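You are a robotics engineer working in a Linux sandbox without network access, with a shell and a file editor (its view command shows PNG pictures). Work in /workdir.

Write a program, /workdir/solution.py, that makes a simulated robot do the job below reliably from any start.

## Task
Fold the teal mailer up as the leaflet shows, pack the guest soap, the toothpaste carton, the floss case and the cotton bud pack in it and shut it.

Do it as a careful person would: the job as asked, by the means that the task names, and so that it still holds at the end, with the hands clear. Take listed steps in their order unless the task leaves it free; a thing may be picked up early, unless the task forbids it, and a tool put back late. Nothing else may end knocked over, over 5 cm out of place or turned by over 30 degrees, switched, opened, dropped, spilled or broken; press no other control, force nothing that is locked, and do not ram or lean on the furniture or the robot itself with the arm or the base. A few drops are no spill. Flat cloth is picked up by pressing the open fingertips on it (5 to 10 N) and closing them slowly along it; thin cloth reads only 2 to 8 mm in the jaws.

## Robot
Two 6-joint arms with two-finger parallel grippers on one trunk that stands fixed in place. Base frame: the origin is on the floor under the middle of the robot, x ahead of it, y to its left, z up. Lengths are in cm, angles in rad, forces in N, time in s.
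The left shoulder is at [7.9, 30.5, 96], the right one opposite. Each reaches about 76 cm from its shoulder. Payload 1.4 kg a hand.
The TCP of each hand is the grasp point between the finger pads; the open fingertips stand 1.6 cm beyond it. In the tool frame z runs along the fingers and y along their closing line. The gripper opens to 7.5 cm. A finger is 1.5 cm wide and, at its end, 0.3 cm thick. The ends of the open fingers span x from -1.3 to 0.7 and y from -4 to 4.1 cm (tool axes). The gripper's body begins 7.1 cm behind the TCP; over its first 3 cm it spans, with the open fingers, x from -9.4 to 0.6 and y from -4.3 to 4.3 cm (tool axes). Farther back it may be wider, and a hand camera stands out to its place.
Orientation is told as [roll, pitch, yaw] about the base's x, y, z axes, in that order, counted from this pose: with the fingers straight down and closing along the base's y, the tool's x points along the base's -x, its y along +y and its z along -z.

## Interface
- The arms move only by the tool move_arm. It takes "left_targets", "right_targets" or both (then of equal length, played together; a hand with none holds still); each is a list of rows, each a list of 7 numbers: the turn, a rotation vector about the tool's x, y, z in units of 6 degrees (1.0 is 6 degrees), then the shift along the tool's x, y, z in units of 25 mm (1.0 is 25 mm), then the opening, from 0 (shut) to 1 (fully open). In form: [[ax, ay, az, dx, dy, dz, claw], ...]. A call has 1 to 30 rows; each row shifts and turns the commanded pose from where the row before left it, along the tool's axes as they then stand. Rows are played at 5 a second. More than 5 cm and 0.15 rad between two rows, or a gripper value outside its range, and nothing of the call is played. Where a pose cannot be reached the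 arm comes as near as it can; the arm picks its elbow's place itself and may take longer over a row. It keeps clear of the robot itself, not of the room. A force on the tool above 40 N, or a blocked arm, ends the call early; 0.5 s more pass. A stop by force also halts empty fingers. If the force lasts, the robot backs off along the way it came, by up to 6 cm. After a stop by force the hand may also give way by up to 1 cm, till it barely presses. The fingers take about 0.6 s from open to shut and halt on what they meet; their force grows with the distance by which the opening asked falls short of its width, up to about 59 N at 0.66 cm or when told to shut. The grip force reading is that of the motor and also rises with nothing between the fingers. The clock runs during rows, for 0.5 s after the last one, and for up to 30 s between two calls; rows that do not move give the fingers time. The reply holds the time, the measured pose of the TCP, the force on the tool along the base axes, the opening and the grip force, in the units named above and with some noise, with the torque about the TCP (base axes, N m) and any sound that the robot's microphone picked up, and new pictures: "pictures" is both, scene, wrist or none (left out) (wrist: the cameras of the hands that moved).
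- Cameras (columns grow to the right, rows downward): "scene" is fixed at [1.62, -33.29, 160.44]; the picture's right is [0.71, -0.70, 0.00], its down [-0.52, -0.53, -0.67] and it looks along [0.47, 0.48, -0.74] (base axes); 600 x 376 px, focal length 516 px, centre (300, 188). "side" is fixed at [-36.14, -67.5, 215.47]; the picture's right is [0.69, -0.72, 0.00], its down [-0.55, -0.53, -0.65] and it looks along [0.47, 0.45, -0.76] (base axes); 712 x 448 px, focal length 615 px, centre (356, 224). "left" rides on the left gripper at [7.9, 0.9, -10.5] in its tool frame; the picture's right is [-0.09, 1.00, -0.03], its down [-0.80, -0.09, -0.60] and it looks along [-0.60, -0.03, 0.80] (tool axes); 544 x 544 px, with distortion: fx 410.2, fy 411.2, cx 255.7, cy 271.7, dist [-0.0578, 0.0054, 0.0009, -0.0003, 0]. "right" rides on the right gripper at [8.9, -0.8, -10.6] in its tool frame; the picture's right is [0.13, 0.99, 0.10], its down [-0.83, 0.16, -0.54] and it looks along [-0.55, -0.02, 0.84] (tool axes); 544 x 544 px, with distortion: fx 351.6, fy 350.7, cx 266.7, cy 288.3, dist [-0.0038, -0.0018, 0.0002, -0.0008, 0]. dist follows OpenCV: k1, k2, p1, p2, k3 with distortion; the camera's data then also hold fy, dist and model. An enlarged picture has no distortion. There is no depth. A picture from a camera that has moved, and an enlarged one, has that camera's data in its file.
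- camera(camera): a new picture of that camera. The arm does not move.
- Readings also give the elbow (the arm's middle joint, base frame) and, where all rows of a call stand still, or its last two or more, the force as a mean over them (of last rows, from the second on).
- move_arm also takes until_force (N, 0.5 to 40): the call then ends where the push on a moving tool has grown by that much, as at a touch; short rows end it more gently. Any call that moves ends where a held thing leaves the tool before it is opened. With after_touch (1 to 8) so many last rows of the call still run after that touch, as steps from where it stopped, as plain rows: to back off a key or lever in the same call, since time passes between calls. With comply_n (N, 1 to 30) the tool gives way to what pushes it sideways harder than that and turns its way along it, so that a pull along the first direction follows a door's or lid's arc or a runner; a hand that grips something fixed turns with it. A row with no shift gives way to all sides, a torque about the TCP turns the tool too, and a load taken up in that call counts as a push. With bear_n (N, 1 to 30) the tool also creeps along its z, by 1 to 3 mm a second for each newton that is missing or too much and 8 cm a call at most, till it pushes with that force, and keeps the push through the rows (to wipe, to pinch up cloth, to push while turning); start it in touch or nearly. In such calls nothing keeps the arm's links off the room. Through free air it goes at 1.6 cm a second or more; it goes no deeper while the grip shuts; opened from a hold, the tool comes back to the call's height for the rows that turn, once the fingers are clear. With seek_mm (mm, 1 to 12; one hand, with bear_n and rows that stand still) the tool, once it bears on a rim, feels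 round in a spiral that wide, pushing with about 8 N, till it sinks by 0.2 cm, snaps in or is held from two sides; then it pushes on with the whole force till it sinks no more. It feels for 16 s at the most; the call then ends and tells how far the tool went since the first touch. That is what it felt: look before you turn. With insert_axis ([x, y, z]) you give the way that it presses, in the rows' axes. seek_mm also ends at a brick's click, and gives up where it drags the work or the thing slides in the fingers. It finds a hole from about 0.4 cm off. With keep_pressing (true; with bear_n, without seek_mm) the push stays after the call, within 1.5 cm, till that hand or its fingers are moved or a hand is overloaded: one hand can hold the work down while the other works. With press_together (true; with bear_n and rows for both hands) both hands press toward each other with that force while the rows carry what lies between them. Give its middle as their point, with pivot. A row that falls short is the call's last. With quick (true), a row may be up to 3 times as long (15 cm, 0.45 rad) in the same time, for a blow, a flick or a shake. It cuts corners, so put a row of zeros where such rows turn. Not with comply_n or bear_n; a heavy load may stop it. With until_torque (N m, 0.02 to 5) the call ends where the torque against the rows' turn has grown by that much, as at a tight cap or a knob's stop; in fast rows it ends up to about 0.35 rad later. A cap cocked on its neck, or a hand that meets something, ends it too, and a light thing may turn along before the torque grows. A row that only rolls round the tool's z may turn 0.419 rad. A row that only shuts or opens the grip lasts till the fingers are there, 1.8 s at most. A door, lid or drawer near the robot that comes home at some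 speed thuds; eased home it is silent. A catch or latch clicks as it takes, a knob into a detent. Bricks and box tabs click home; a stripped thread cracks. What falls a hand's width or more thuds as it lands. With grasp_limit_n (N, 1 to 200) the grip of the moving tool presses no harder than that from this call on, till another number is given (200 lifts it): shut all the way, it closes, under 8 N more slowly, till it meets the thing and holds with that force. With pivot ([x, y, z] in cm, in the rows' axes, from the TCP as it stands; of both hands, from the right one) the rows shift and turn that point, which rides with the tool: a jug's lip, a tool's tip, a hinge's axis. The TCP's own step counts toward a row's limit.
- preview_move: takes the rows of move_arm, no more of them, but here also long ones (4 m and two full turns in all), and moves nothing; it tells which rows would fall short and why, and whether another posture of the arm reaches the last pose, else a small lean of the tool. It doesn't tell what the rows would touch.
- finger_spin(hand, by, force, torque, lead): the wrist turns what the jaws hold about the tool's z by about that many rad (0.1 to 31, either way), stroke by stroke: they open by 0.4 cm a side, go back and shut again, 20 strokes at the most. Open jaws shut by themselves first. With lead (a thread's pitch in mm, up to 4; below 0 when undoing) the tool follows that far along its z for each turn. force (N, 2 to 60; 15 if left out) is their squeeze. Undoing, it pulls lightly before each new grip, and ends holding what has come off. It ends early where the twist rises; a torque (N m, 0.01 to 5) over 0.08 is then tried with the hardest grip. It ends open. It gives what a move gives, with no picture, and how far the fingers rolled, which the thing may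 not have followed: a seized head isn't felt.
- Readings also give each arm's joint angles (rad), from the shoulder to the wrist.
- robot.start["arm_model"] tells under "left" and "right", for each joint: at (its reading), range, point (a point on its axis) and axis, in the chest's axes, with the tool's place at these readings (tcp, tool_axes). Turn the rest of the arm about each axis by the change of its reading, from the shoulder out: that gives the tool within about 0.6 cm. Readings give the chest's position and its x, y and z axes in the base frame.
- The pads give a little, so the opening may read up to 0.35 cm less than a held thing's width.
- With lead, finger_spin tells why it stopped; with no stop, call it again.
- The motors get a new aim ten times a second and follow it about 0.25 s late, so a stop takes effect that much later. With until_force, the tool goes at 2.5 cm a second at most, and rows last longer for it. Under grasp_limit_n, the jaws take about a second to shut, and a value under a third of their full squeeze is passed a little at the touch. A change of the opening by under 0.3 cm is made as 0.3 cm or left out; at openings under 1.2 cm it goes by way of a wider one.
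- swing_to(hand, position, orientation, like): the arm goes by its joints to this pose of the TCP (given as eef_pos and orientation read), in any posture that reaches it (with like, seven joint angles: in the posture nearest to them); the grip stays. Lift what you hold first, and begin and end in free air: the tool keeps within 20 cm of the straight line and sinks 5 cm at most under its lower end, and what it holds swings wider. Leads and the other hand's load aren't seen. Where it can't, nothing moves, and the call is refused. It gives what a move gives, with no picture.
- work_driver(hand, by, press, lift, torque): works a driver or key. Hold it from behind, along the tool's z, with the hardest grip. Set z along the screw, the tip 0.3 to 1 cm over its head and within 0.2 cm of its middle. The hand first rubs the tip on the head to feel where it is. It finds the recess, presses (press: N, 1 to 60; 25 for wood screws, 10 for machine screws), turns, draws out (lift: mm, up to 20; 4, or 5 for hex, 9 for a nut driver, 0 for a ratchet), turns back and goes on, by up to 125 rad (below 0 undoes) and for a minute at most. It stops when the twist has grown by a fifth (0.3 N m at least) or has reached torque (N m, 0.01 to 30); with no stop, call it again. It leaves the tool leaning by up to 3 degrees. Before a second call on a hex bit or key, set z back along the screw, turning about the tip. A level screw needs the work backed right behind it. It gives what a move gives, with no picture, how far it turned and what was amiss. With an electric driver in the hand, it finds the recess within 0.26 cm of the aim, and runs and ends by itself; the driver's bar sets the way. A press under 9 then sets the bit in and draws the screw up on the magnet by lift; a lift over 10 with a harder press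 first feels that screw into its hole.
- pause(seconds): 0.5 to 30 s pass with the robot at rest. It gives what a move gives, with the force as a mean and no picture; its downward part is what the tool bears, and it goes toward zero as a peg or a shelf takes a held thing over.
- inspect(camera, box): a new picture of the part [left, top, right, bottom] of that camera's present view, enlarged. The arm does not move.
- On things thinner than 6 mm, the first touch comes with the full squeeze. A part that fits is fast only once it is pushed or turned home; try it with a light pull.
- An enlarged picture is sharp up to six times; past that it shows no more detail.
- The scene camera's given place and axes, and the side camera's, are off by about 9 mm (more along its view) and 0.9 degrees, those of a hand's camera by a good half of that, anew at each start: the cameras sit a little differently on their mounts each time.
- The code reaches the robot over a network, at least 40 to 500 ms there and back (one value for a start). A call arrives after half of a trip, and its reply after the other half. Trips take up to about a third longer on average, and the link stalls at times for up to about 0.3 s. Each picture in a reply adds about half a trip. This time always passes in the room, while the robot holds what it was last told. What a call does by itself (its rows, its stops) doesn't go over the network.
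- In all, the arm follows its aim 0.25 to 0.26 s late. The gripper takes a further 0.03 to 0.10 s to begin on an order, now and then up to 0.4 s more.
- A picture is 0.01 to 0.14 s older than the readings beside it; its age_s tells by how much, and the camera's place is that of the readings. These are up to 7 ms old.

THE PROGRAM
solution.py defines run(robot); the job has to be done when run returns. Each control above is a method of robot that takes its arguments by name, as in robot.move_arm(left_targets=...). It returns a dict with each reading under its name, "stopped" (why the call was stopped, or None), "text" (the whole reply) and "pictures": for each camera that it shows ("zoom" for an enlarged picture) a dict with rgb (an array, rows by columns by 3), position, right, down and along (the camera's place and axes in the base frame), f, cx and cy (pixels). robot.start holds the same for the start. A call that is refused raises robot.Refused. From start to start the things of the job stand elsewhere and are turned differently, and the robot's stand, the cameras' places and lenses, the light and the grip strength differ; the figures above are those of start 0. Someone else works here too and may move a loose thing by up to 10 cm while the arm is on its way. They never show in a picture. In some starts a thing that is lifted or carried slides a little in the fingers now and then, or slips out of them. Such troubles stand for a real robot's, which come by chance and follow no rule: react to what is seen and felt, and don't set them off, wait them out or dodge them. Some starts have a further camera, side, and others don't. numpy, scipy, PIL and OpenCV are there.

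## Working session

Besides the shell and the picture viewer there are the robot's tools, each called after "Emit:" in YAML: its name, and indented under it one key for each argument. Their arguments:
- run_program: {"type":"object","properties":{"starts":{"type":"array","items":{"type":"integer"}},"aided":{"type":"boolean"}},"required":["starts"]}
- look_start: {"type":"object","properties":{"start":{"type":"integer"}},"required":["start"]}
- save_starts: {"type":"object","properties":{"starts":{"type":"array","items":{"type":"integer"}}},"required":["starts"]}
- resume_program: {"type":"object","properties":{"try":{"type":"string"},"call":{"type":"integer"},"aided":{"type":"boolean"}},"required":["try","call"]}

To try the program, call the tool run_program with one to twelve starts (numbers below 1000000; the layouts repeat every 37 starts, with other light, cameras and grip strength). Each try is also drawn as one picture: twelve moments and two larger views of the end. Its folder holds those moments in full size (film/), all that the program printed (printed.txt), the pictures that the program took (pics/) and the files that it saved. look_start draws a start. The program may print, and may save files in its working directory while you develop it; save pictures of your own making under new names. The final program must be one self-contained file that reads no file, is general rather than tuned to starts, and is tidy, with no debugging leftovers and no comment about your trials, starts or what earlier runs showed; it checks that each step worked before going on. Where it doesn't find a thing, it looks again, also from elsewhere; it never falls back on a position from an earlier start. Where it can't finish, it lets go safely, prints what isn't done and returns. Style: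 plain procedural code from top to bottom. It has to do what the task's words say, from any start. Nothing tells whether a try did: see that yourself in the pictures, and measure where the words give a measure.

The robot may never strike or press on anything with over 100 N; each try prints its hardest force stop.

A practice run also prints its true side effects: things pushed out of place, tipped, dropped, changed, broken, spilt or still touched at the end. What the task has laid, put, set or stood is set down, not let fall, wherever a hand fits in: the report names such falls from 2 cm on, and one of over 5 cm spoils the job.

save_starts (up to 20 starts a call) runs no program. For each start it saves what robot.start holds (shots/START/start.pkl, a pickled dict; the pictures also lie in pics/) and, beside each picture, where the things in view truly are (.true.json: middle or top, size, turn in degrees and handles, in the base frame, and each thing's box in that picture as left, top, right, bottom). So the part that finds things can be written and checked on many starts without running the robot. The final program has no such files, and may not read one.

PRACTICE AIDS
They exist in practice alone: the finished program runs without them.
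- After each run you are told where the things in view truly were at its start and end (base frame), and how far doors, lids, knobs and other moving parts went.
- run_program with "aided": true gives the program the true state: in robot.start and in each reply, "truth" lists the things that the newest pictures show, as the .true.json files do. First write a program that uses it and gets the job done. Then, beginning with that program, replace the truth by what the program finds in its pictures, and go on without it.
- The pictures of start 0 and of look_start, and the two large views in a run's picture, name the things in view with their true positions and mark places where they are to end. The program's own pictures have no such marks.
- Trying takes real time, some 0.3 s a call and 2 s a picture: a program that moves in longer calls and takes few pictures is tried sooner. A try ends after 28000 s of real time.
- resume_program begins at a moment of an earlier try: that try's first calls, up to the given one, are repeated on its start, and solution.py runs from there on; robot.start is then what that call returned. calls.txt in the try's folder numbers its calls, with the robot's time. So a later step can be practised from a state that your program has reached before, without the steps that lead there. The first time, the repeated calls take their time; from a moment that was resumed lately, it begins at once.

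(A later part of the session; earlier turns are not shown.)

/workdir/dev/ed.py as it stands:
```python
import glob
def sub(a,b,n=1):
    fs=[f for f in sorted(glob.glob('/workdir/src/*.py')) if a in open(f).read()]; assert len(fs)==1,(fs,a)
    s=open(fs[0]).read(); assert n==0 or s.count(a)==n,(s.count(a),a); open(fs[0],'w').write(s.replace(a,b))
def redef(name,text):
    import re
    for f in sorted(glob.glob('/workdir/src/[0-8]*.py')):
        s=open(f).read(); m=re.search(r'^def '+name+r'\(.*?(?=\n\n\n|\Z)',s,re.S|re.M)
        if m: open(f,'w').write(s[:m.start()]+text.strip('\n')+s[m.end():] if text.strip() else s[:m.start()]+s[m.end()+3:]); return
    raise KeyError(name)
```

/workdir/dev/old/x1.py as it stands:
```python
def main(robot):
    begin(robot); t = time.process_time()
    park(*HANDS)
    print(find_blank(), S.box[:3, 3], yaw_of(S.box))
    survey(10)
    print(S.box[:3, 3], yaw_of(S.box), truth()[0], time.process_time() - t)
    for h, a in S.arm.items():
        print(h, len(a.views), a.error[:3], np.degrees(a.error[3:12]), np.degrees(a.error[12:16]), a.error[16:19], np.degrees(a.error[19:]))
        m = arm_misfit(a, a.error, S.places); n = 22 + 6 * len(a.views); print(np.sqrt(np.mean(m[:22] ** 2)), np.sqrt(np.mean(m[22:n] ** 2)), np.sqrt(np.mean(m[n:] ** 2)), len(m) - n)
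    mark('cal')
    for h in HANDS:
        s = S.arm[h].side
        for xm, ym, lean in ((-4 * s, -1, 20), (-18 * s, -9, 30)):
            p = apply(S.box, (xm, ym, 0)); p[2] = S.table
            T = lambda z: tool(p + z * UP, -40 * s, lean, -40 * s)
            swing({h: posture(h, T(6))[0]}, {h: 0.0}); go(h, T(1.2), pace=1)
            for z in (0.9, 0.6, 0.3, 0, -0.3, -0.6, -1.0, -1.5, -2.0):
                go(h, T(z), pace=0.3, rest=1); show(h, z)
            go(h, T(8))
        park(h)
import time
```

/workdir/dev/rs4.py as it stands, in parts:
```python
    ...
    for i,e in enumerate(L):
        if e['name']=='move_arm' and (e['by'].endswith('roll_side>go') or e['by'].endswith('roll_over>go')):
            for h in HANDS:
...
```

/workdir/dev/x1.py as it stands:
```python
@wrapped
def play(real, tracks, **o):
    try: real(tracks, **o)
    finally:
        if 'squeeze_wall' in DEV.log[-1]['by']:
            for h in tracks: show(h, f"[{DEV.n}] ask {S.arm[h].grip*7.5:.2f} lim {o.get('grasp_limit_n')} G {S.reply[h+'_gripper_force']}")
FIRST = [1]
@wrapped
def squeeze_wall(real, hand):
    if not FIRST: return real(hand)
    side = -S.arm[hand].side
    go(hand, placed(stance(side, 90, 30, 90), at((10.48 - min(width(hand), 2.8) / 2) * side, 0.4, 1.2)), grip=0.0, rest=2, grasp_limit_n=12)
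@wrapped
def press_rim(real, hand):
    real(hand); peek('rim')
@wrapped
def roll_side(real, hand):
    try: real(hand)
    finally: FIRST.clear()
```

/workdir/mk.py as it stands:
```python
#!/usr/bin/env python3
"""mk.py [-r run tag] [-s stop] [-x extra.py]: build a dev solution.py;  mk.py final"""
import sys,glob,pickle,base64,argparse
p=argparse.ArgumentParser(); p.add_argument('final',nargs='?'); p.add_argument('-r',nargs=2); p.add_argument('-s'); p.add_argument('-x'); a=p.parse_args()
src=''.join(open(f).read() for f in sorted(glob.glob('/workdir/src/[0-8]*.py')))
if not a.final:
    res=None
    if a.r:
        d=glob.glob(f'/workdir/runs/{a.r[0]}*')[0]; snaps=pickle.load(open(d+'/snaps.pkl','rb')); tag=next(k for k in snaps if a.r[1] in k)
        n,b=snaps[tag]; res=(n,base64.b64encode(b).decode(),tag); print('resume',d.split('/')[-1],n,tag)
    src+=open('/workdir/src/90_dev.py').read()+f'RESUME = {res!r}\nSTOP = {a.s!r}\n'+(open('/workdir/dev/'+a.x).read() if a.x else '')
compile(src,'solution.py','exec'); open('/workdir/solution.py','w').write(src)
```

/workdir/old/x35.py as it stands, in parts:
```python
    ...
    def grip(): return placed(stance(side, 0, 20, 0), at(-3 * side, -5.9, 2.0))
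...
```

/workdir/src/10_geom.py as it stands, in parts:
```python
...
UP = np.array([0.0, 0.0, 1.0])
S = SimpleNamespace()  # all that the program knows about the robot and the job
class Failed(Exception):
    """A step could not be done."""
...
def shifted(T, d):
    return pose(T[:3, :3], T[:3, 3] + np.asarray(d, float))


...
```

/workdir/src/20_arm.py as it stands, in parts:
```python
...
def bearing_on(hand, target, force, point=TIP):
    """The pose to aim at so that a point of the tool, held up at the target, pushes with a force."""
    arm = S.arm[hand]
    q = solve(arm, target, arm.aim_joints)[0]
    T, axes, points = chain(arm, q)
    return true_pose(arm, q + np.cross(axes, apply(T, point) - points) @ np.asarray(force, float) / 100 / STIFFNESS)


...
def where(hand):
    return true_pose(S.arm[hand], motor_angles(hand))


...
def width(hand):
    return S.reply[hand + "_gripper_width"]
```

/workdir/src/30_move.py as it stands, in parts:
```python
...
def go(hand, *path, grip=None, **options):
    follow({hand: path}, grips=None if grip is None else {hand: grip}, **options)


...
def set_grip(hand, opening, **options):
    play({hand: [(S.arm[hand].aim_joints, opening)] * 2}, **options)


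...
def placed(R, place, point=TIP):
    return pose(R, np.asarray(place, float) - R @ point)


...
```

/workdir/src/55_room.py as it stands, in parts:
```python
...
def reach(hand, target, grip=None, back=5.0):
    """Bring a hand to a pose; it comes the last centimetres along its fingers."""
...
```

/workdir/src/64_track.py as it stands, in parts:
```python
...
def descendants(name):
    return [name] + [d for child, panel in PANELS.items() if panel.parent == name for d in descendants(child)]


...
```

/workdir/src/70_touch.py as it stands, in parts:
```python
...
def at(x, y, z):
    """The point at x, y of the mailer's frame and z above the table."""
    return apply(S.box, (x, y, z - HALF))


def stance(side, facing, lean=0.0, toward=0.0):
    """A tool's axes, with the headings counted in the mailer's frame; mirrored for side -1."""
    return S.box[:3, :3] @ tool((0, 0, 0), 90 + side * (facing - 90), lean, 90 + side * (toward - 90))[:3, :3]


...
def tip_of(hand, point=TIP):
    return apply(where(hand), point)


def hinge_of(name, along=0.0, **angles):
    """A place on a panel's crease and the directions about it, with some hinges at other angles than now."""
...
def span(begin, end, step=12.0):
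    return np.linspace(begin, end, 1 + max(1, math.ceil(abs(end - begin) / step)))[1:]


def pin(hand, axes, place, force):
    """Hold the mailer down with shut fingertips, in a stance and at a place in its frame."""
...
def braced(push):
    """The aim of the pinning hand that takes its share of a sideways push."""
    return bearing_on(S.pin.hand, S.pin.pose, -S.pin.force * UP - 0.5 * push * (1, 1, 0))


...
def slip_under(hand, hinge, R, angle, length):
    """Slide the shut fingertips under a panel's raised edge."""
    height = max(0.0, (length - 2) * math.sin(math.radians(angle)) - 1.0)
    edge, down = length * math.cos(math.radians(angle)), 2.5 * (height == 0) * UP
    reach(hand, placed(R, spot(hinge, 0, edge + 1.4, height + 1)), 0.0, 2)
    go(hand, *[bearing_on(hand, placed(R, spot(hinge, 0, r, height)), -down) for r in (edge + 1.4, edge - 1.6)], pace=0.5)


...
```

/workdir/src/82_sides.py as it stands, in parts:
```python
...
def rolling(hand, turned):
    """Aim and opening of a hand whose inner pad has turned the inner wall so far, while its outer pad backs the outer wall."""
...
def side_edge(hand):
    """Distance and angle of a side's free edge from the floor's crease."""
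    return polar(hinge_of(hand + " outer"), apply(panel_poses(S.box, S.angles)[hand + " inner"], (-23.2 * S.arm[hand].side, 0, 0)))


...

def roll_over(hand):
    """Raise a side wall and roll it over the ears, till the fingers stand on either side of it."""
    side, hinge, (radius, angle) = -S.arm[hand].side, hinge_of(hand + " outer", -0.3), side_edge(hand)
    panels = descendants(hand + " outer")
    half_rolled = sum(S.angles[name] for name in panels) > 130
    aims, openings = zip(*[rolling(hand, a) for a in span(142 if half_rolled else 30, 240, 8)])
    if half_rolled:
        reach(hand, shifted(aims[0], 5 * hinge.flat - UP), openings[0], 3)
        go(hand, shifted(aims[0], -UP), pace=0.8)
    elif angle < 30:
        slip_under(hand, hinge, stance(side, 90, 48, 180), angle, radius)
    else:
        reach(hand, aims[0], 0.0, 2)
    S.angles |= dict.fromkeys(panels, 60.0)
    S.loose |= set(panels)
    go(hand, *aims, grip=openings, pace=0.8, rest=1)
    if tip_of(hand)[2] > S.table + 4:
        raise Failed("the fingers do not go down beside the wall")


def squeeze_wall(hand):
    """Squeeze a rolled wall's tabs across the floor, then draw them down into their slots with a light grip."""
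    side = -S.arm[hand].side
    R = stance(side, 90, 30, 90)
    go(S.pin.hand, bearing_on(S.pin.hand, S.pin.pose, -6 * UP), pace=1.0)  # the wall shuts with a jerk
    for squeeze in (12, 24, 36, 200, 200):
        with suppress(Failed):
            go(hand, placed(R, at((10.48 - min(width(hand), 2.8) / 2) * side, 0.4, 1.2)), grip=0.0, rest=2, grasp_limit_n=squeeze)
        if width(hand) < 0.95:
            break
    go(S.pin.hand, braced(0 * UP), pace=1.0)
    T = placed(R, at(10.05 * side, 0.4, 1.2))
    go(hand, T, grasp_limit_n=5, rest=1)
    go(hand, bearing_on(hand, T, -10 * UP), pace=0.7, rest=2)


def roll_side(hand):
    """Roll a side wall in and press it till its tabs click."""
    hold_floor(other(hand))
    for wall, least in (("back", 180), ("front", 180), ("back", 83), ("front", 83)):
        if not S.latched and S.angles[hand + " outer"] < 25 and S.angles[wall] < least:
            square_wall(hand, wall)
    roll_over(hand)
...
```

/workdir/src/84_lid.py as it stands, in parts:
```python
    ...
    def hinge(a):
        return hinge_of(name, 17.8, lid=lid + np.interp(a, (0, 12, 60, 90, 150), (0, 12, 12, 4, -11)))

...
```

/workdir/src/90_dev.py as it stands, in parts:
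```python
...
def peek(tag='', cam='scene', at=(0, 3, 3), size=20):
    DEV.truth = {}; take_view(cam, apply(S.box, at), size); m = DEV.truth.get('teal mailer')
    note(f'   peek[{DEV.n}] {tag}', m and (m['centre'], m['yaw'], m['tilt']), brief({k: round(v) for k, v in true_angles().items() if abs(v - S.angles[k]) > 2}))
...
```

```bash
cd /workdir && python3 - <<'E'
exec(open('dev/ed.py').read())
redef('roll_over','''def roll_over(hand):
    """Raise a side wall and roll it over the ears, till the fingers stand on either side of it."""
    side, hinge, (radius, angle) = -S.arm[hand].side, hinge_of(hand + " outer", -0.3), side_edge(hand)
    panels = descendants(hand + " outer")
    half_rolled = sum(S.angles[name] for name in panels) > 130
    aims, openings = zip(*[rolling(hand, a) for a in span(142 if half_rolled else 30, 240, 8)])
    if half_rolled and S.angles[hand + " outer"] > 78:
        aims, openings = [placed(stance(side, 90, 30, 90), at(9.4 * side, 0.3, z)) for z in (8.5, 1.9)], [0.5]
        reach(hand, aims[0], openings[0], 2)
    elif half_rolled:
        reach(hand, shifted(aims[0], 5 * hinge.flat - UP), openings[0], 3)
        go(hand, shifted(aims[0], -UP), pace=0.8)
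    elif angle < 30:
        slip_under(hand, hinge, stance(side, 90, 48, 180), angle, radius)
    else:
        reach(hand, aims[0], 0.0, 2)
    S.angles |= dict.fromkeys(panels, 60.0)
    S.loose |= set(panels)
    with suppress(Failed):  # the wall may shut with a jerk, which stops the move
        go(hand, *aims, grip=openings, pace=0.8, rest=1)
    if np.linalg.norm(tip_of(hand) - at(9 * side, 0.3, 1.9)) > 2:
        raise Failed("the fingers do not go down beside the wall")
''')
redef('squeeze_wall','''def squeeze_wall(hand):
    """Squeeze a rolled wall's tabs across the floor, then stroke them down into their slots with a light grip."""
    side = -S.arm[hand].side
    R = stance(side, 90, 30, 90)
    go(S.pin.hand, bearing_on(S.pin.hand, S.pin.pose, -6 * UP), pace=1.0)
    for squeeze in (12, 24, 36, 200, 200):
        with suppress(Failed):
            go(hand, placed(R, at((10.48 - min(width(hand), 2.8) / 2) * side, 0.4, 1.2)), grip=0.0, rest=2, grasp_limit_n=squeeze)
        if width(hand) < 0.95:
            break
    go(S.pin.hand, braced(0 * UP), pace=1.0)
    T = placed(R, at(10.05 * side, 0.4, 1.2))
    for force in (9, 13, 17):
        go(hand, T, grip=0.0, grasp_limit_n=5, rest=2)
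        go(hand, bearing_on(hand, T, -force * UP), pace=0.7, rest=2)
        if S.clicks:
            return
        T = placed(R, at(10.05 * side, 0.4, 2.2))
        go(hand, where(hand))
        set_grip(hand, 1.25 / 7.5)
        go(hand, T, pace=0.5)
''')
E
python3 - <<'E'
s=open('/workdir/dev/x1.py').read()
s=s[:s.index('FIRST = [1]')]+'''FIRST = [0]
@wrapped
def squeeze_wall(real, hand):
    if FIRST[0] > 1: return real(hand)
    side = -S.arm[hand].side
    go(S.pin.hand, bearing_on(S.pin.hand, S.pin.pose, -6 * UP), pace=1.0)
    for s in (12, 24, 36, 200)[:1 + 3 * FIRST[0]]:
        go(hand, placed(stance(side, 90, 30, 90), at((10.48 - min(width(hand), 2.8) / 2) * side, 0.4, 2.2)), grip=0.0, rest=2, grasp_limit_n=s)
    go(S.pin.hand, braced(0 * UP), pace=1.0)
@wrapped
def press_rim(real, hand):
    if FIRST[0] > 1: real(hand)
    peek('rim')
@wrapped
def roll_side(real, hand):
    try: real(hand)
    finally: FIRST[0] += 1
'''
open('/workdir/dev/x1.py','w').write(s)
E
./mk.py -r 077_start18 'lock the left side#1' -s 'pack the guest' -x x1.py; cat src/80_walls.py
```

```text
resume 077_start18 395 lock the left side#1
# ---------------------------------------------------------------- the front and back walls
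# The blank lies across the robot for these steps, with one hand on either end of it.

def ends():
    """The hands at the blank's front and at its back, and the side of it that is nearer to the robot."""
    return ("left", "right", 1) if S.box[0, 0] < 0 else ("right", "left", -1)


def lift_edge(hand, name, along):
    for attempt in range(5):
        if S.angles[name] > 5.5:
            return
        hinge = hinge_of(name, along)
        S.angles[name] = max(S.angles[name], sprung(prise(hand, hinge, hinge.length, 14 + attempt, 30)))
        S.loose.add(name)
        look()
    raise Failed(f"the {name}'s edge does not come up")


def raise_front_edge():
    front, back, near = ends()
    pin(back, (near, 210, 40, -90), (3 * near, 1, 0.45), 23)
    lift_edge(front, "front", 4 * near)


def crease_flap():
    """Bend the flap up, which gives a hold for raising the back."""
    front, back, near = ends()
    pin(front, (near, 150, 42, 90), (2 * near, 15, 0.45), 23)
    lift_edge(back, "flap", 2 * near)
    hinge, angle = hinge_of("flap", 2 * near), S.angles["flap"]
    R = flat_on(back, spot(hinge, 0, 4), -hinge.flat, 48)
    slip_under(back, hinge, R, angle, hinge.length)
    go(back, *[pushing(back, hinge, R, a, 4.1, 1.1) for a in span(angle, 132)], pace=0.7, rest=1)
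    press_on(back, hinge, R, 134, 4.1, 1.1, 4, 2)
    go(back, *[pushing(back, hinge, R, a, 4.1, 0) for a in span(130, 50)], pace=1.2)
    withdraw(back, 4)
    look({"flap": 74}, by=[back])


def swing_lid_up():
    front, back, near = ends()
    pin(front, (near, 180, 32, 90), (3 * near, -2.5, 0.45), 20)
    hinge, root = hinge_of("back", 3 * near), hinge_of("flap", 3 * near)
    slope = polar(hinge, root.centre)[1]
    if slope < 7:
        T = placed(flat_on(back, root.centre, -hinge.flat, 90 - S.angles["flap"] - slope), spot(root, S.angles["flap"], 2.0, 0))
        way = [swung(hinge, a) @ swung(root, -0.35 * a) @ T for a in np.linspace(0, 40, 6)]
        reach(back, T, 0.4)
        set_grip(back, 0.0, grasp_limit_n=20)
        go(back, *way, pace=1.5, rest=2)
        go(back, *way[-2:1:-1], pace=1.5)
        let_go(back)
        look({"back": 14, "lid": -3})
    else:
        R = flat_on(back, spot(hinge, 0, 18), -hinge.flat, 45)
        reach(back, placed(R, spot(hinge, slope - 6, 19.5, 0)), 0.0, 2)
        go(back, placed(R, spot(hinge, max(1, slope - 9), 16, 0)), pace=1)
        go(back, *[pushing(back, hinge, R, a, 16, 1.1) for a in span(slope, 108)], pace=1.5, rest=1)
        go(back, *[pushing(back, hinge, R, a, 16, 0) for a in span(104, 42)], pace=2.5)
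        withdraw(back)
        look({"back": 46}, by=[back])


def fold_back():
    front, back, near = ends()
    pin(front, (near, 180, 32, 90), (3 * near, -2.5, 0.45), 20)
    hinge, angle = hinge_of("back", 3 * near), S.angles["back"]

    def axes(a):
        return flat_on(back, spot(hinge, 0, 6), -hinge.flat, np.interp(a, (55, 100), (68, 45)))

    reach(back, placed(axes(angle), spot(hinge, angle, 11, -3.5)), 0.0, 0)
    go(back, placed(axes(angle), spot(hinge, angle, 4.9, -0.8)), pace=1.5)
    go(back, *[pushing(back, hinge, axes(a), a, 4.9, np.interp(a, (angle, 95, 110), (0.3, 1.2, 2.4))) for a in span(angle, 136)], pace=0.7, rest=1)
    press_on(back, hinge, axes(136), 149, 4.8, 2.4, 6, 25)
    go(back, *[pushing(back, hinge, axes(136), a, 4.9, 0) for a in span(140, 70)], pace=1.2)
    withdraw(back)
    look({"back": 87, "lid": -20, "left back ear": -20, "right back ear": -20}, by=[back])


def fold_front():
    front, back, near = ends()
    pin(back, (near, 175, 20, 190), (4 * near, 1.7, 0.45), 23)
    hinge, angle = hinge_of("front", 2.5 * near), S.angles["front"]
    R = flat_on(front, spot(hinge, 0, 4), -hinge.flat, 48)
    slip_under(front, hinge, R, angle, hinge.length)
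    go(front, *[pushing(front, hinge, R, a, 4.7, 1.1) for a in span(angle, 136)], pace=0.7, rest=1)
    press_on(front, hinge, R, 149, 4.7, 1.1, 5, 25)
    go(front, *[pushing(front, hinge, R, a, 4.7, 0) for a in span(140, 70)], pace=1.2)
    withdraw(front)
    look({"front": 86, "left front ear": -8, "right front ear": -8}, by=[front])


def work_pose():
    return upright(WORK_X, 0, S.box[2, 3], -90)


def faces_robot():
    miss = inv(work_pose()) @ S.box
    return abs(yaw_of(miss)) < 6 and np.linalg.norm(miss[:2, 3]) < 2


def turn_box():
    """Take the mailer by its flap and slide it toward the pose in which it faces the robot."""
    park(*HANDS)
    look()
    hinge, angle, options = hinge_of("flap"), S.angles["flap"], []
    for hand in HANDS:
        for sign in (1, -1):
            z, y = -outward(hinge, angle), sign * outward(hinge, angle + 90)
            grip = inv(S.box) @ placed(np.c_[cross(y, z), y, z], spot(hinge, angle, 2.8, 0))
            if fits(hand, S.box @ grip @ pose(p=(0, 0, -5)), 0.5):
                q, way = posture(hand, S.box @ grip)[0], []
                for t in np.linspace(0, 1, 11):
                    q, room = solve(S.arm[hand], blend(S.box, work_pose(), t) @ grip, q)
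                    if room < 0.15 or body_gap(hand, q, 0) < 1:
                        break
                    way.append(blend(S.box, work_pose(), t))
                options.append((way, hand, grip))
    way, hand, grip = max(options, key=lambda option: len(option[0]), default=([], None, None))
    if len(way) < 2:
        raise Failed("the flap is out of reach")
    reach(hand, S.box @ grip, 0.5)
    set_grip(hand, 0.0, grasp_limit_n=20)
    go(hand, *[shifted(T @ grip, 0.6 * UP) for T in way], way[-1] @ grip, pace=1.2, rest=2)
    S.box = way[-1]
    let_go(hand, 0.5, 5)
    look(moved=5, by=[hand])
```

Emit:
resume_program:
  try: "077_start18"
  call: 395
  aided: true

```text
start 18: the program ran to its end; ended at 1047 s after 145 calls; force stops 0; side effects: kit box is still touched; picture: runs/081_start18/film.png
truly, at the start (base frame, cm): teal mailer middle [43.5, 0.5, 74.0], turned 145.0 degrees; guest soap middle [24.3, -39.2, 74.9], turned -38.0 degrees; teal mailer inside top [43.3, 0.2, 74.2], turned 145.0 degrees; toothpaste carton middle [40.9, 20.9, 74.9], turned -6.0 degrees; floss case middle [33.1, -50.1, 74.7], turned -22.0 degrees; cotton bud pack middle [54.2, 30.3, 74.8], turned -28.0 degrees; teal mailer right wall top middle [29.8, 10.1, 74.0], turned to 0.0 degrees (shut 90.0, open 0.0); teal mailer right inner wall middle [27.1, 12.1, 74.0], turned to 0.0 degrees (shut 90.0, open 0.0); teal mailer right outer wall middle [32.6, 8.2, 74.0], turned to -0.0 degrees (shut 90.0, open 0.0); teal mailer right front ear middle [38.3, 15.0, 74.0], turned to -0.0 degrees (shut 90.0, open 0.0); teal mailer right back ear middle [28.2, 0.5, 74.0], turned to 0.0 degrees (shut 90.0, open 0.0); teal mailer tuck flap middle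 [28.5, -20.9, 74.0], turned to -0.0 degrees (shut 90.0, open 0.0); teal mailer lid middle [33.4, -14.0, 74.0], turned to -0.0 degrees (shut 90.0, open 0.0); teal mailer front wall middle [48.7, 7.8, 74.0], turned to 0.0 degrees (shut 90.0, open 0.0); teal mailer right lid wing middle [23.9, -7.5, 74.0], turned to 0.0 degrees (shut 90.0, open 0.0); teal mailer back wall middle [38.4, -6.8, 74.0], turned to -0.0 degrees (shut 90.0, open 0.0)
truly, at the end (base frame, cm): teal mailer middle [41.2, -0.3, 74.0], turned -91.0 degrees; guest soap middle [41.6, -40.9, 74.9], turned 0.0 degrees; teal mailer inside top [41.6, -0.3, 74.2], turned -91.0 degrees; toothpaste carton middle [41.1, 40.4, 74.9], turned 0.0 degrees; floss case middle [33.1, -50.1, 74.7], turned -22.0 degrees; cotton bud pack middle [55.2, 40.2, 74.8], turned -1.0 degrees; teal mailer right wall top middle [41.0, -10.3, 80.1], turned to 93.2 degrees (shut 90.0, open 0.0); teal mailer left inner wall middle [41.4, 9.3, 77.1], turned to 85.7 degrees (shut 90.0, open 0.0); teal mailer left outer wall middle [41.4, 10.0, 77.1], turned to 89.6 degrees (shut 90.0, open 0.0); teal mailer left front ear middle [38.1, 9.8, 77.0], turned to 89.5 degrees (shut 90.0, open 0.0); teal mailer left back ear middle [44.7, 9.6, 77.0], turned to 89.5 degrees (shut 90.0, open 0.0); teal mailer left wall top middle [41.4, 9.7, 80.1], turned to 93.6 degrees (shut 90.0, open 0.0); teal mailer right inner wall middle [41.0, -10.0, 77.1], turned to 86.1 degrees (shut 90.0, open 0.0); teal mailer right outer wall middle [41.0, -10.7, 77.1], turned to 89.6 degrees (shut 90.0, open 0.0); teal mailer front wall middle [35.3, -0.2, 77.0], turned to 89.4 degrees (shut 90.0, open 0.0); teal mailer right front ear middle [37.7, -10.3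, 77.0], turned to 89.5 degrees (shut 90.0, open 0.0)
truly, parts that move: teal mailer right wall top turns from 90 (shut) to 0 (open) degrees: 0 at the start, -0.3 to 99.1 on the way, 93.2 at the end; teal mailer right inner wall turns from 90 (shut) to 0 (open) degrees: 0 at the start, 0 to 107.9 on the way, 86.1 at the end; teal mailer right outer wall turns from 90 (shut) to 0 (open) degrees: -0 at the start, -0 to 90.4 on the way, 89.6 at the end; teal mailer right front ear turns from 90 (shut) to 0 (open) degrees: -0 at the start, -0 to 90.1 on the way, 89.5 at the end; teal mailer right back ear turns from 90 (shut) to 0 (open) degrees: 0 at the start, 0 to 92.1 on the way, 89.7 at the end; teal mailer tuck flap turns from 90 (shut) to 0 (open) degrees: -0 at the start, -0 to 67.5 on the way, 67.5 at the end; teal mailer lid turns from 90 (shut) to 0 (open) degrees: -0 at the start, -18.3 to -0 on the way, -18.3 at the end; teal mailer front wall turns from 90 (shut) to 0 (open) degrees: 0 at the start, 0 to 92.3 on the way, 89.4 at the end
calls 540 pics 28 real 434 retries ['lock the left side', 'lock the left side']
```

```bash
cd /workdir && cut -c1-200 runs/081_start18/log.txt | grep -v "G [34][0-9]\.. [lr] tip \[ *-*5" | head -80
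```

```text
   look[396-398] siscle q0.58 at 41.4,0.2,-90 moved -0.1,-0.0,-0 err 0.1,0.1,0 
== lock the left side#1: call 398 t=808.6
   look[406-408] siscle q0.56 at 41.6,0.1,-90 moved 0.1,0.2,-0 err 0.2,-0.0,0 back=84/85
   look[416-418] lescsi q0.55 at 41.5,0.0,-90 moved 0.1,-0.1,0 err 0.1,-0.0,0 front=87/88 RfrontE=84/88
   [425] ask 0.00 lim 12 G 12.8 l tip [-9.24  0.52  2.  ] lag [-0.15  0.12 -0.2 ] F [-2.    0.52  0.  ] w 2.6
   look[430-433] lescsi q0.54 at 41.4,0.0,-89 moved 0.0,-0.1,0 err 0.1,-0.0,-0 RfrontE=84/88 Louter=51 Lrim=36 Linner=54
== lock the left side#2: call 433 t=867.6
  !! 437 stopped in row 18 (left hand): the held thing left the tool; the commanded pose is now the measured one []
   [440] ask 0.00 lim 12 G 7.5 l tip [-9.31 -0.05  1.7 ] lag [-0.23 -0.44 -0.5 ] F [ 0.93  2.19 -0.6 ] w 2.07
   [441] ask 0.00 lim 24 G 18.7 l tip [-9.96  0.08  1.72] lag [-0.51 -0.31 -0.48] F [ 1.21  0.68 -1.1 ] w 0.92
   [442] ask 0.00 lim 36 G 32.8 l tip [-10.     0.05   1.71] lag [ 0.02 -0.35 -0.49] F [ 0.41  0.49 -0.2 ] w 0.88
   [443] ask 0.00 lim 200 G 33.4 l tip [-10.     0.04   1.71] lag [ 0.04 -0.35 -0.49] F [0.02 1.2  0.1 ] w 0.88
   look[448-451] lescsi q0.50 at 42.0,-0.4,-91 moved 0.4,0.6,-2 err 0.1,-0.2,-0 RfrontE=84/88 Louter=90 Lrim=54 Linner=133/109
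   peek[452] rim ([41.0, -0.5, 74.0], -91.0, 0) RfrontE=88 Linner=109
== lock the left side#3: call 452 t=896.7
   [457] ask 0.00 lim 12 G 0.1 l tip [-9.58  0.17  1.2 ] lag [-0.5  -0.23 -0.  ] F [-2.62  0.64 -0.2 ] w 2.11
   [458] ask 0.00 lim 24 G 29.1 l tip [-10.12   0.2    1.17] lag [-0.7  -0.19 -0.03] F [-1.64 -2.44  2.4 ] w 0.88
   [460] ask 0.00 lim 5 G 28.4 l tip [-10.3    0.3    1.16] lag [-0.25 -0.09 -0.04] F [-0.   0.2 -0.1] w 0.88
   [461] ask 0.00 lim None G 28.6 l tip [-10.34   0.15   1.04] lag [1.52 3.3  2.6 ] F [-0.99 -0.52  9.5 ] w 0.88
   [462] ask 0.00 lim None G 28.1 l tip [-10.22   0.19   1.17] lag [0.12 0.04 0.13] F [-1.45 -2.14 -0.3 ] w 0.88
   [463] ask 1.25 lim None G 0.1 l tip [-10.33   0.26   1.15] lag [0.02 0.11 0.11] F [-0.09 -0.4   0.5 ] w 1.28
   [464] ask 1.25 lim None G 0.0 l tip [-10.2    0.27   1.77] lag [-0.15 -0.13 -0.43] F [ 0.98  0.92 -1.  ] w 1.28
   [465] ask 0.00 lim 5 G 27.8 l tip [-10.3    0.27   1.84] lag [-0.25 -0.12 -0.37] F [-1.5   0.06  0.3 ] w 0.88
   [466] ask 0.00 lim None G 27.5 l tip [-10.35  -0.     1.62] lag [2.33 4.74 3.28] F [ 0.37  1.41 10.5 ] w 0.88
   [467] ask 0.00 lim None G 27.7 l tip [-10.26   0.23   1.77] lag [0.09 0.24 0.14] F [-0.87 -1.32  2.9 ] w 0.88
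   [468] ask 1.25 lim None G 0.0 l tip [-10.31   0.19   1.74] lag [0.04 0.19 0.11] F [-0.5  -0.11 -0.3 ] w 1.28
   [469] ask 1.25 lim None G 0.1 l tip [-10.16   0.16   1.78] lag [-0.11 -0.23 -0.42] F [-0.29 -0.41 -0.1 ] w 1.28
   [470] ask 0.00 lim 5 G 24.9 l tip [-10.31   0.23   1.8 ] lag [-0.26 -0.17 -0.41] F [-0.41  0.29 -0.4 ] w 0.88
   [471] ask 0.00 lim None G 24.7 l tip [-10.41  -0.19   1.51] lag [3.12 6.21 4.11] F [ 0.99  0.32 11.4 ] w 0.88
   [472] ask 0.00 lim None G 24.9 l tip [-10.38   0.23   1.75] lag [0.03 0.43 0.24] F [-1.23 -2.73  2.  ] w 0.88
   [473] ask 1.25 lim None G 0.1 l tip [-10.3    0.18   1.75] lag [0.12 0.38 0.25] F [0.4  0.11 0.3 ] w 1.28
   [474] ask 1.25 lim None G 0.0 l tip [-10.2    0.22   1.87] lag [-0.14 -0.17 -0.33] F [ 0.29  0.31 -0.2 ] w 1.28
   look[478-481] lescsi q0.51 at 42.0,-0.4,-92 moved 0.0,0.1,-0 err 0.1,-0.2,0 Louter=90 Lrim=80 Linner=107/103
  ~~ 484 click, click
   peek[487] rim ([41.0, -0.5, 74.0], -92.0, 0) Lrim=94 RfrontE=88 Linner=86 LfrontE=90 LbackE=90 back=88
== lift the right side#1: call 487 t=954.2
   look[495-496] sisc q0.57 at 42.2,-0.6,-92 moved 0.1,0.2,-0 err 0.3,-0.2,0 Lrim=90/94 Linner=90/86
   prise 45
   look[514-516] scrisi q0.54 at 42.1,-0.6,-92 moved -0.0,-0.1,-0 err 0.2,-0.3,0 Rinner=12/12 Lrim=90/94 Linner=90/86
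== lock the right side#1: call 516 t=999.1
   [523] ask 0.00 lim 12 G 12.7 r tip [9.17 0.55 1.81] lag [0.1  0.14 0.6 ] F [ 2.35 -1.42  6.5 ] w 2.71
   [524] ask 0.00 lim 24 G 17.3 r tip [9.21 0.59 1.87] lag [0.09 0.18 0.66] F [1.58 0.75 4.2 ] w 2.2
   [525] ask 0.00 lim 36 G 29.7 r tip [9.75 0.69 1.88] lag [0.38 0.28 0.67] F [0.17 0.91 4.6 ] w 0.88
   [527] ask 0.00 lim 5 G 8.0 r tip [9.91 0.76 1.81] lag [-0.13  0.35  0.6 ] F [ 0.44 -1.19  3.9 ] w 0.92
  ~~ 528 click, click
   [528] ask 0.00 lim None G 7.8 r tip [9.96 0.63 1.64] lag [-1.62  3.34  3.05] F [ 0.22 -0.59  8.5 ] w 0.92
   look[532-534] risi q0.47 at 42.3,-0.1,-91 moved -0.5,0.1,1 err 0.2,-0.1,-0 Router=89 Rrim=80 Rinner=108/98 Lrim=90/94 Linner=90/86
   peek[540] rim ([41.2, -0.3, 74.0], -91.0, 0) Rrim=93 Linner=86 Lrim=94 Rinner=86 RfrontE=90
== pack the guest soap#1: call 540 t=1046.9
```

```bash
cd /workdir && grep -n -A14 "^def begin" src/*.py | cut -d- -f3- ; grep -n "ear\b\|frontE" runs/077_start13/log.txt | cut -c1-220 | head -30; cat src/83_pack.py
```

```text
src/60_calib.py:245:def begin(robot):
    start = robot.start
    S.robot, S.reply, S.balls, S.adrift, S.held, S.pin, S.clicks = robot, start, {}, set(), None, None, 0
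    S.arm = {hand: new_arm(start, hand) for hand in HANDS}
    for hand, arm in S.arm.items():
        arm.lens = start["pictures"][hand]
        arm.seat = inv(arm.aim) @ camera_pose(arm.lens)
    S.fixed = {name: SimpleNamespace(picture=picture, pose=camera_pose(picture), stated=camera_pose(picture), in_blank=None)
               for name, picture in start["pictures"].items() if name not in HANDS}
    S.places, S.table, S.table_tones, S.things = [], ROUGH_HEIGHT, {}, {}
    S.box, S.angles, S.loose, S.latched = None, dict.fromkeys(PANELS, 0.0), set(), set()
    swing({hand: park_joints(hand) for hand in HANDS}, dict.fromkeys(HANDS, 1.0))



src/90_dev.py:83:def begin(real, robot):
    if not RESUME: return real(robot)
    DEV.n, DEV.skip = RESUME[0], RESUME[2].split('#')[0]; vars(S).update(pickle.loads(zlib.decompress(base64.b64decode(RESUME[1])))); S.robot = robot
    if 'left_eef_pos' in robot.start: S.reply = robot.start
    S.balls = {}; vars(S).setdefault('table_tones', {})
    if 'resumed' in globals(): resumed()
@wrapped
def look_around(real):
    if not DEV.skip: real()
class Stop(BaseException): pass
@wrapped
def insist(real, what, done, step, *arguments, **k):
    if DEV.skip and DEV.skip != what: return
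    DEV.skip, count = None, [0]
    def counted(*a):
45:   look[321-324] lescsi q0.49 at 40.7,7.7,-179 moved -0.2,0.0,-0 err 0.2,-0.0,0 front=94/94 RfrontE=-3/-39
48:   look[340-343] lescsi q0.56 at 40.6,1.2,-108 moved 0.4,-0.2,-1 err 0.2,-0.1,-0 LfrontE=-2/-39
51:   look[355-358] lesisc q0.51 at 41.7,0.2,-90 moved -0.2,0.7,-0 err 0.3,0.0,-0 LfrontE=-0/-39
52:== fold the right back ear#1: call 358 t=871.5
53:   look[362-363] sisc q0.54 at 41.4,0.1,-90 moved 0.1,-0.2,-0 err -0.0,-0.0,-0 LfrontE=-0/-39
54:   look[370-370] ri q0.57 at 41.6,-0.0,-90 moved 0.1,0.2,-0 err 0.2,-0.2,-0 RbackE=91/93 LfrontE=-0/-39
55:== fold the right front ear#1: call 370 t=905.7
56:   look[377-377] ri q0.53 at 42.3,0.6,-86 moved -0.6,0.7,4 err 0.1,0.0,0 RfrontE=95/94 LfrontE=-0/-39
57:== fold the left back ear#1: call 377 t=927.6
58:   look[384-385] sisc q0.52 at 42.3,0.7,-86 moved -0.1,0.0,0 err -0.0,0.0,0 RfrontE=95/88 RbackE=88/93 LfrontE=-0/-39
59:   look[392-393] lesi q0.50 at 42.5,0.6,-86 moved 0.1,0.1,0 err 0.1,-0.1,0 front=80/84 RfrontE=95/88 RbackE=86/93 LfrontE=-0/-38 LbackE=91/94
60:== fold the left front ear#1: call 393 t=972.0
61:   look[400-400] le q0.49 at 42.5,0.5,-86 moved 0.1,-0.0,-0 err 0.1,-0.1,0 RfrontE=95/88 RbackE=86/93 LfrontE=83/-39
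62:== fold the left front ear#2: call 400 t=992.9
63:   look[407-407] le q0.50 at 42.4,0.5,-86 moved -0.0,-0.0,0 err 0.1,-0.1,0 RfrontE=94/88 RbackE=86/93 LfrontE=83/-39
64:== fold the left front ear#3: call 407 t=1017.3
65:   look[414-414] le q0.49 at 42.4,0.6,-86 moved -0.0,-0.0,-0 err 0.1,-0.1,0 RfrontE=95/88 RbackE=86/93 LfrontE=84/-39
66:== fold the left front ear#4: call 414 t=1041.8
67:   look[421-421] le q0.49 at 42.3,0.5,-86 moved 0.0,-0.1,-0 err -0.0,-0.1,0 RfrontE=95/88 RbackE=86/93 LfrontE=78/-39
# ---------------------------------------------------------------- packing

SLOTS = {"guest soap": (-4.2, 2.8), "toothpaste carton": (-2.8, -2.3), "floss case": (5.3, -2.0), "cotton bud pack": (3.8, 3.2)}
CLEAR_FLOOR = np.array([(-8.6, -4.9), (8.6, 6.4)])  # what the lid's wings and flap leave free


def overhang(name, T):
    """How far a thing at a pose reaches out of the clear floor, along the mailer's x and y."""
    corners = apply(inv(S.box), corners_of(name, T))[:, :2]
    return np.minimum(corners.min(0) - CLEAR_FLOOR[0], 0) + np.maximum(corners.max(0) - CLEAR_FLOOR[1], 0)


def is_packed(name):
    return not overhang(name, S.things[name]).any()


def is_inside(name):
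    return (np.abs(apply(inv(S.box), S.things[name][:3, 3])[:2]) < (10, 6)).all()


def free_slot(name):
    """Where in the mailer a thing is to lie: in its slot, else on free floor, else on the other things."""
    half = np.array(THINGS[name][:2]) / 2
    others = [apply(inv(S.box), corners_of(n, T))[:, :2] for n, T in S.things.items() if n != name and is_inside(n)]

    def overlap(place):
        return sum(np.maximum(0, np.minimum(c.max(0), place + half) - np.maximum(c.min(0), place - half)).prod() for c in others)

    places = [np.array((x, y)) for x in np.linspace(half[0] - 7.9, 7.9 - half[0], 15) for y in np.linspace(half[1] - 4.2, 5 - half[1], 9)]
    best = min([np.array(SLOTS[name])] + places, key=lambda place: overlap(place) + 0.6 * np.linalg.norm(place - SLOTS[name]))
    return (*best, HALF) if overlap(best) < 6 else (*max(places, key=overlap), HALF + 2)


def slot_pose(hand, name):
    """The pose in which a hand sets a thing down: heading away from that hand's side,
    and tilted on its lower edge so that the fingers stay off the wall beside it."""
    place, half = free_slot(name), THINGS[name][1] / 2
    tilt = np.interp(place[1] + half, (2, 5), (0, 17)) + np.interp(place[1] - half, (-3.6, -2), (-6, 0))
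    edge = np.array([0, -np.sign(tilt) * half, 0])
    return S.box @ pose(turn((1, 0, 0), tilt), edge + place) @ upright(*-edge, 90 - 90 * S.arm[hand].side)


def put_in(hand, name):
    slot = slot_pose(hand, name)
    beside = upright(*at(-20 * S.arm[hand].side, 0, 3.5), yaw_of(slot))
    above = upright(*at((inv(S.box) @ slot)[0, 3], 0, 8.5), yaw_of(slot))
    carry_to(beside)
    bring(shifted(beside, 5 * UP), above, slot @ pose(p=(0, 0, 6)), slot @ pose(p=(0, 0, 2.8)), pace=2.0)
    settle(hand, slot @ pose(p=(0, 0, 2.8)) @ S.held.grip)
    bring(shifted(slot, -0.1 * UP), pace=0.5)
    release(0.9)
    look(by=[hand])
    sight_thing(hand, name)


def pack(name):
    hand, grip = nearest_hands(name)[0], grip_on(name, 20)
    unpin()
    park(other(hand))
    look(by=[hand])
    if is_inside(name):
        shift = S.box[:3, :2] @ -overhang(name, S.things[name])
        hold_rim(other(hand))
        if not drag(hand, name, shift + unit(shift)):
            raise Failed(f"the {name} lies in the way of the lid")
    elif abs(S.things[name][1, 3] - S.box[1, 3]) < 19 or not face_grip(hand, name, grip):
        set_aside(name)
    elif pick(hand, name, grip):
        put_in(hand, name)
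```

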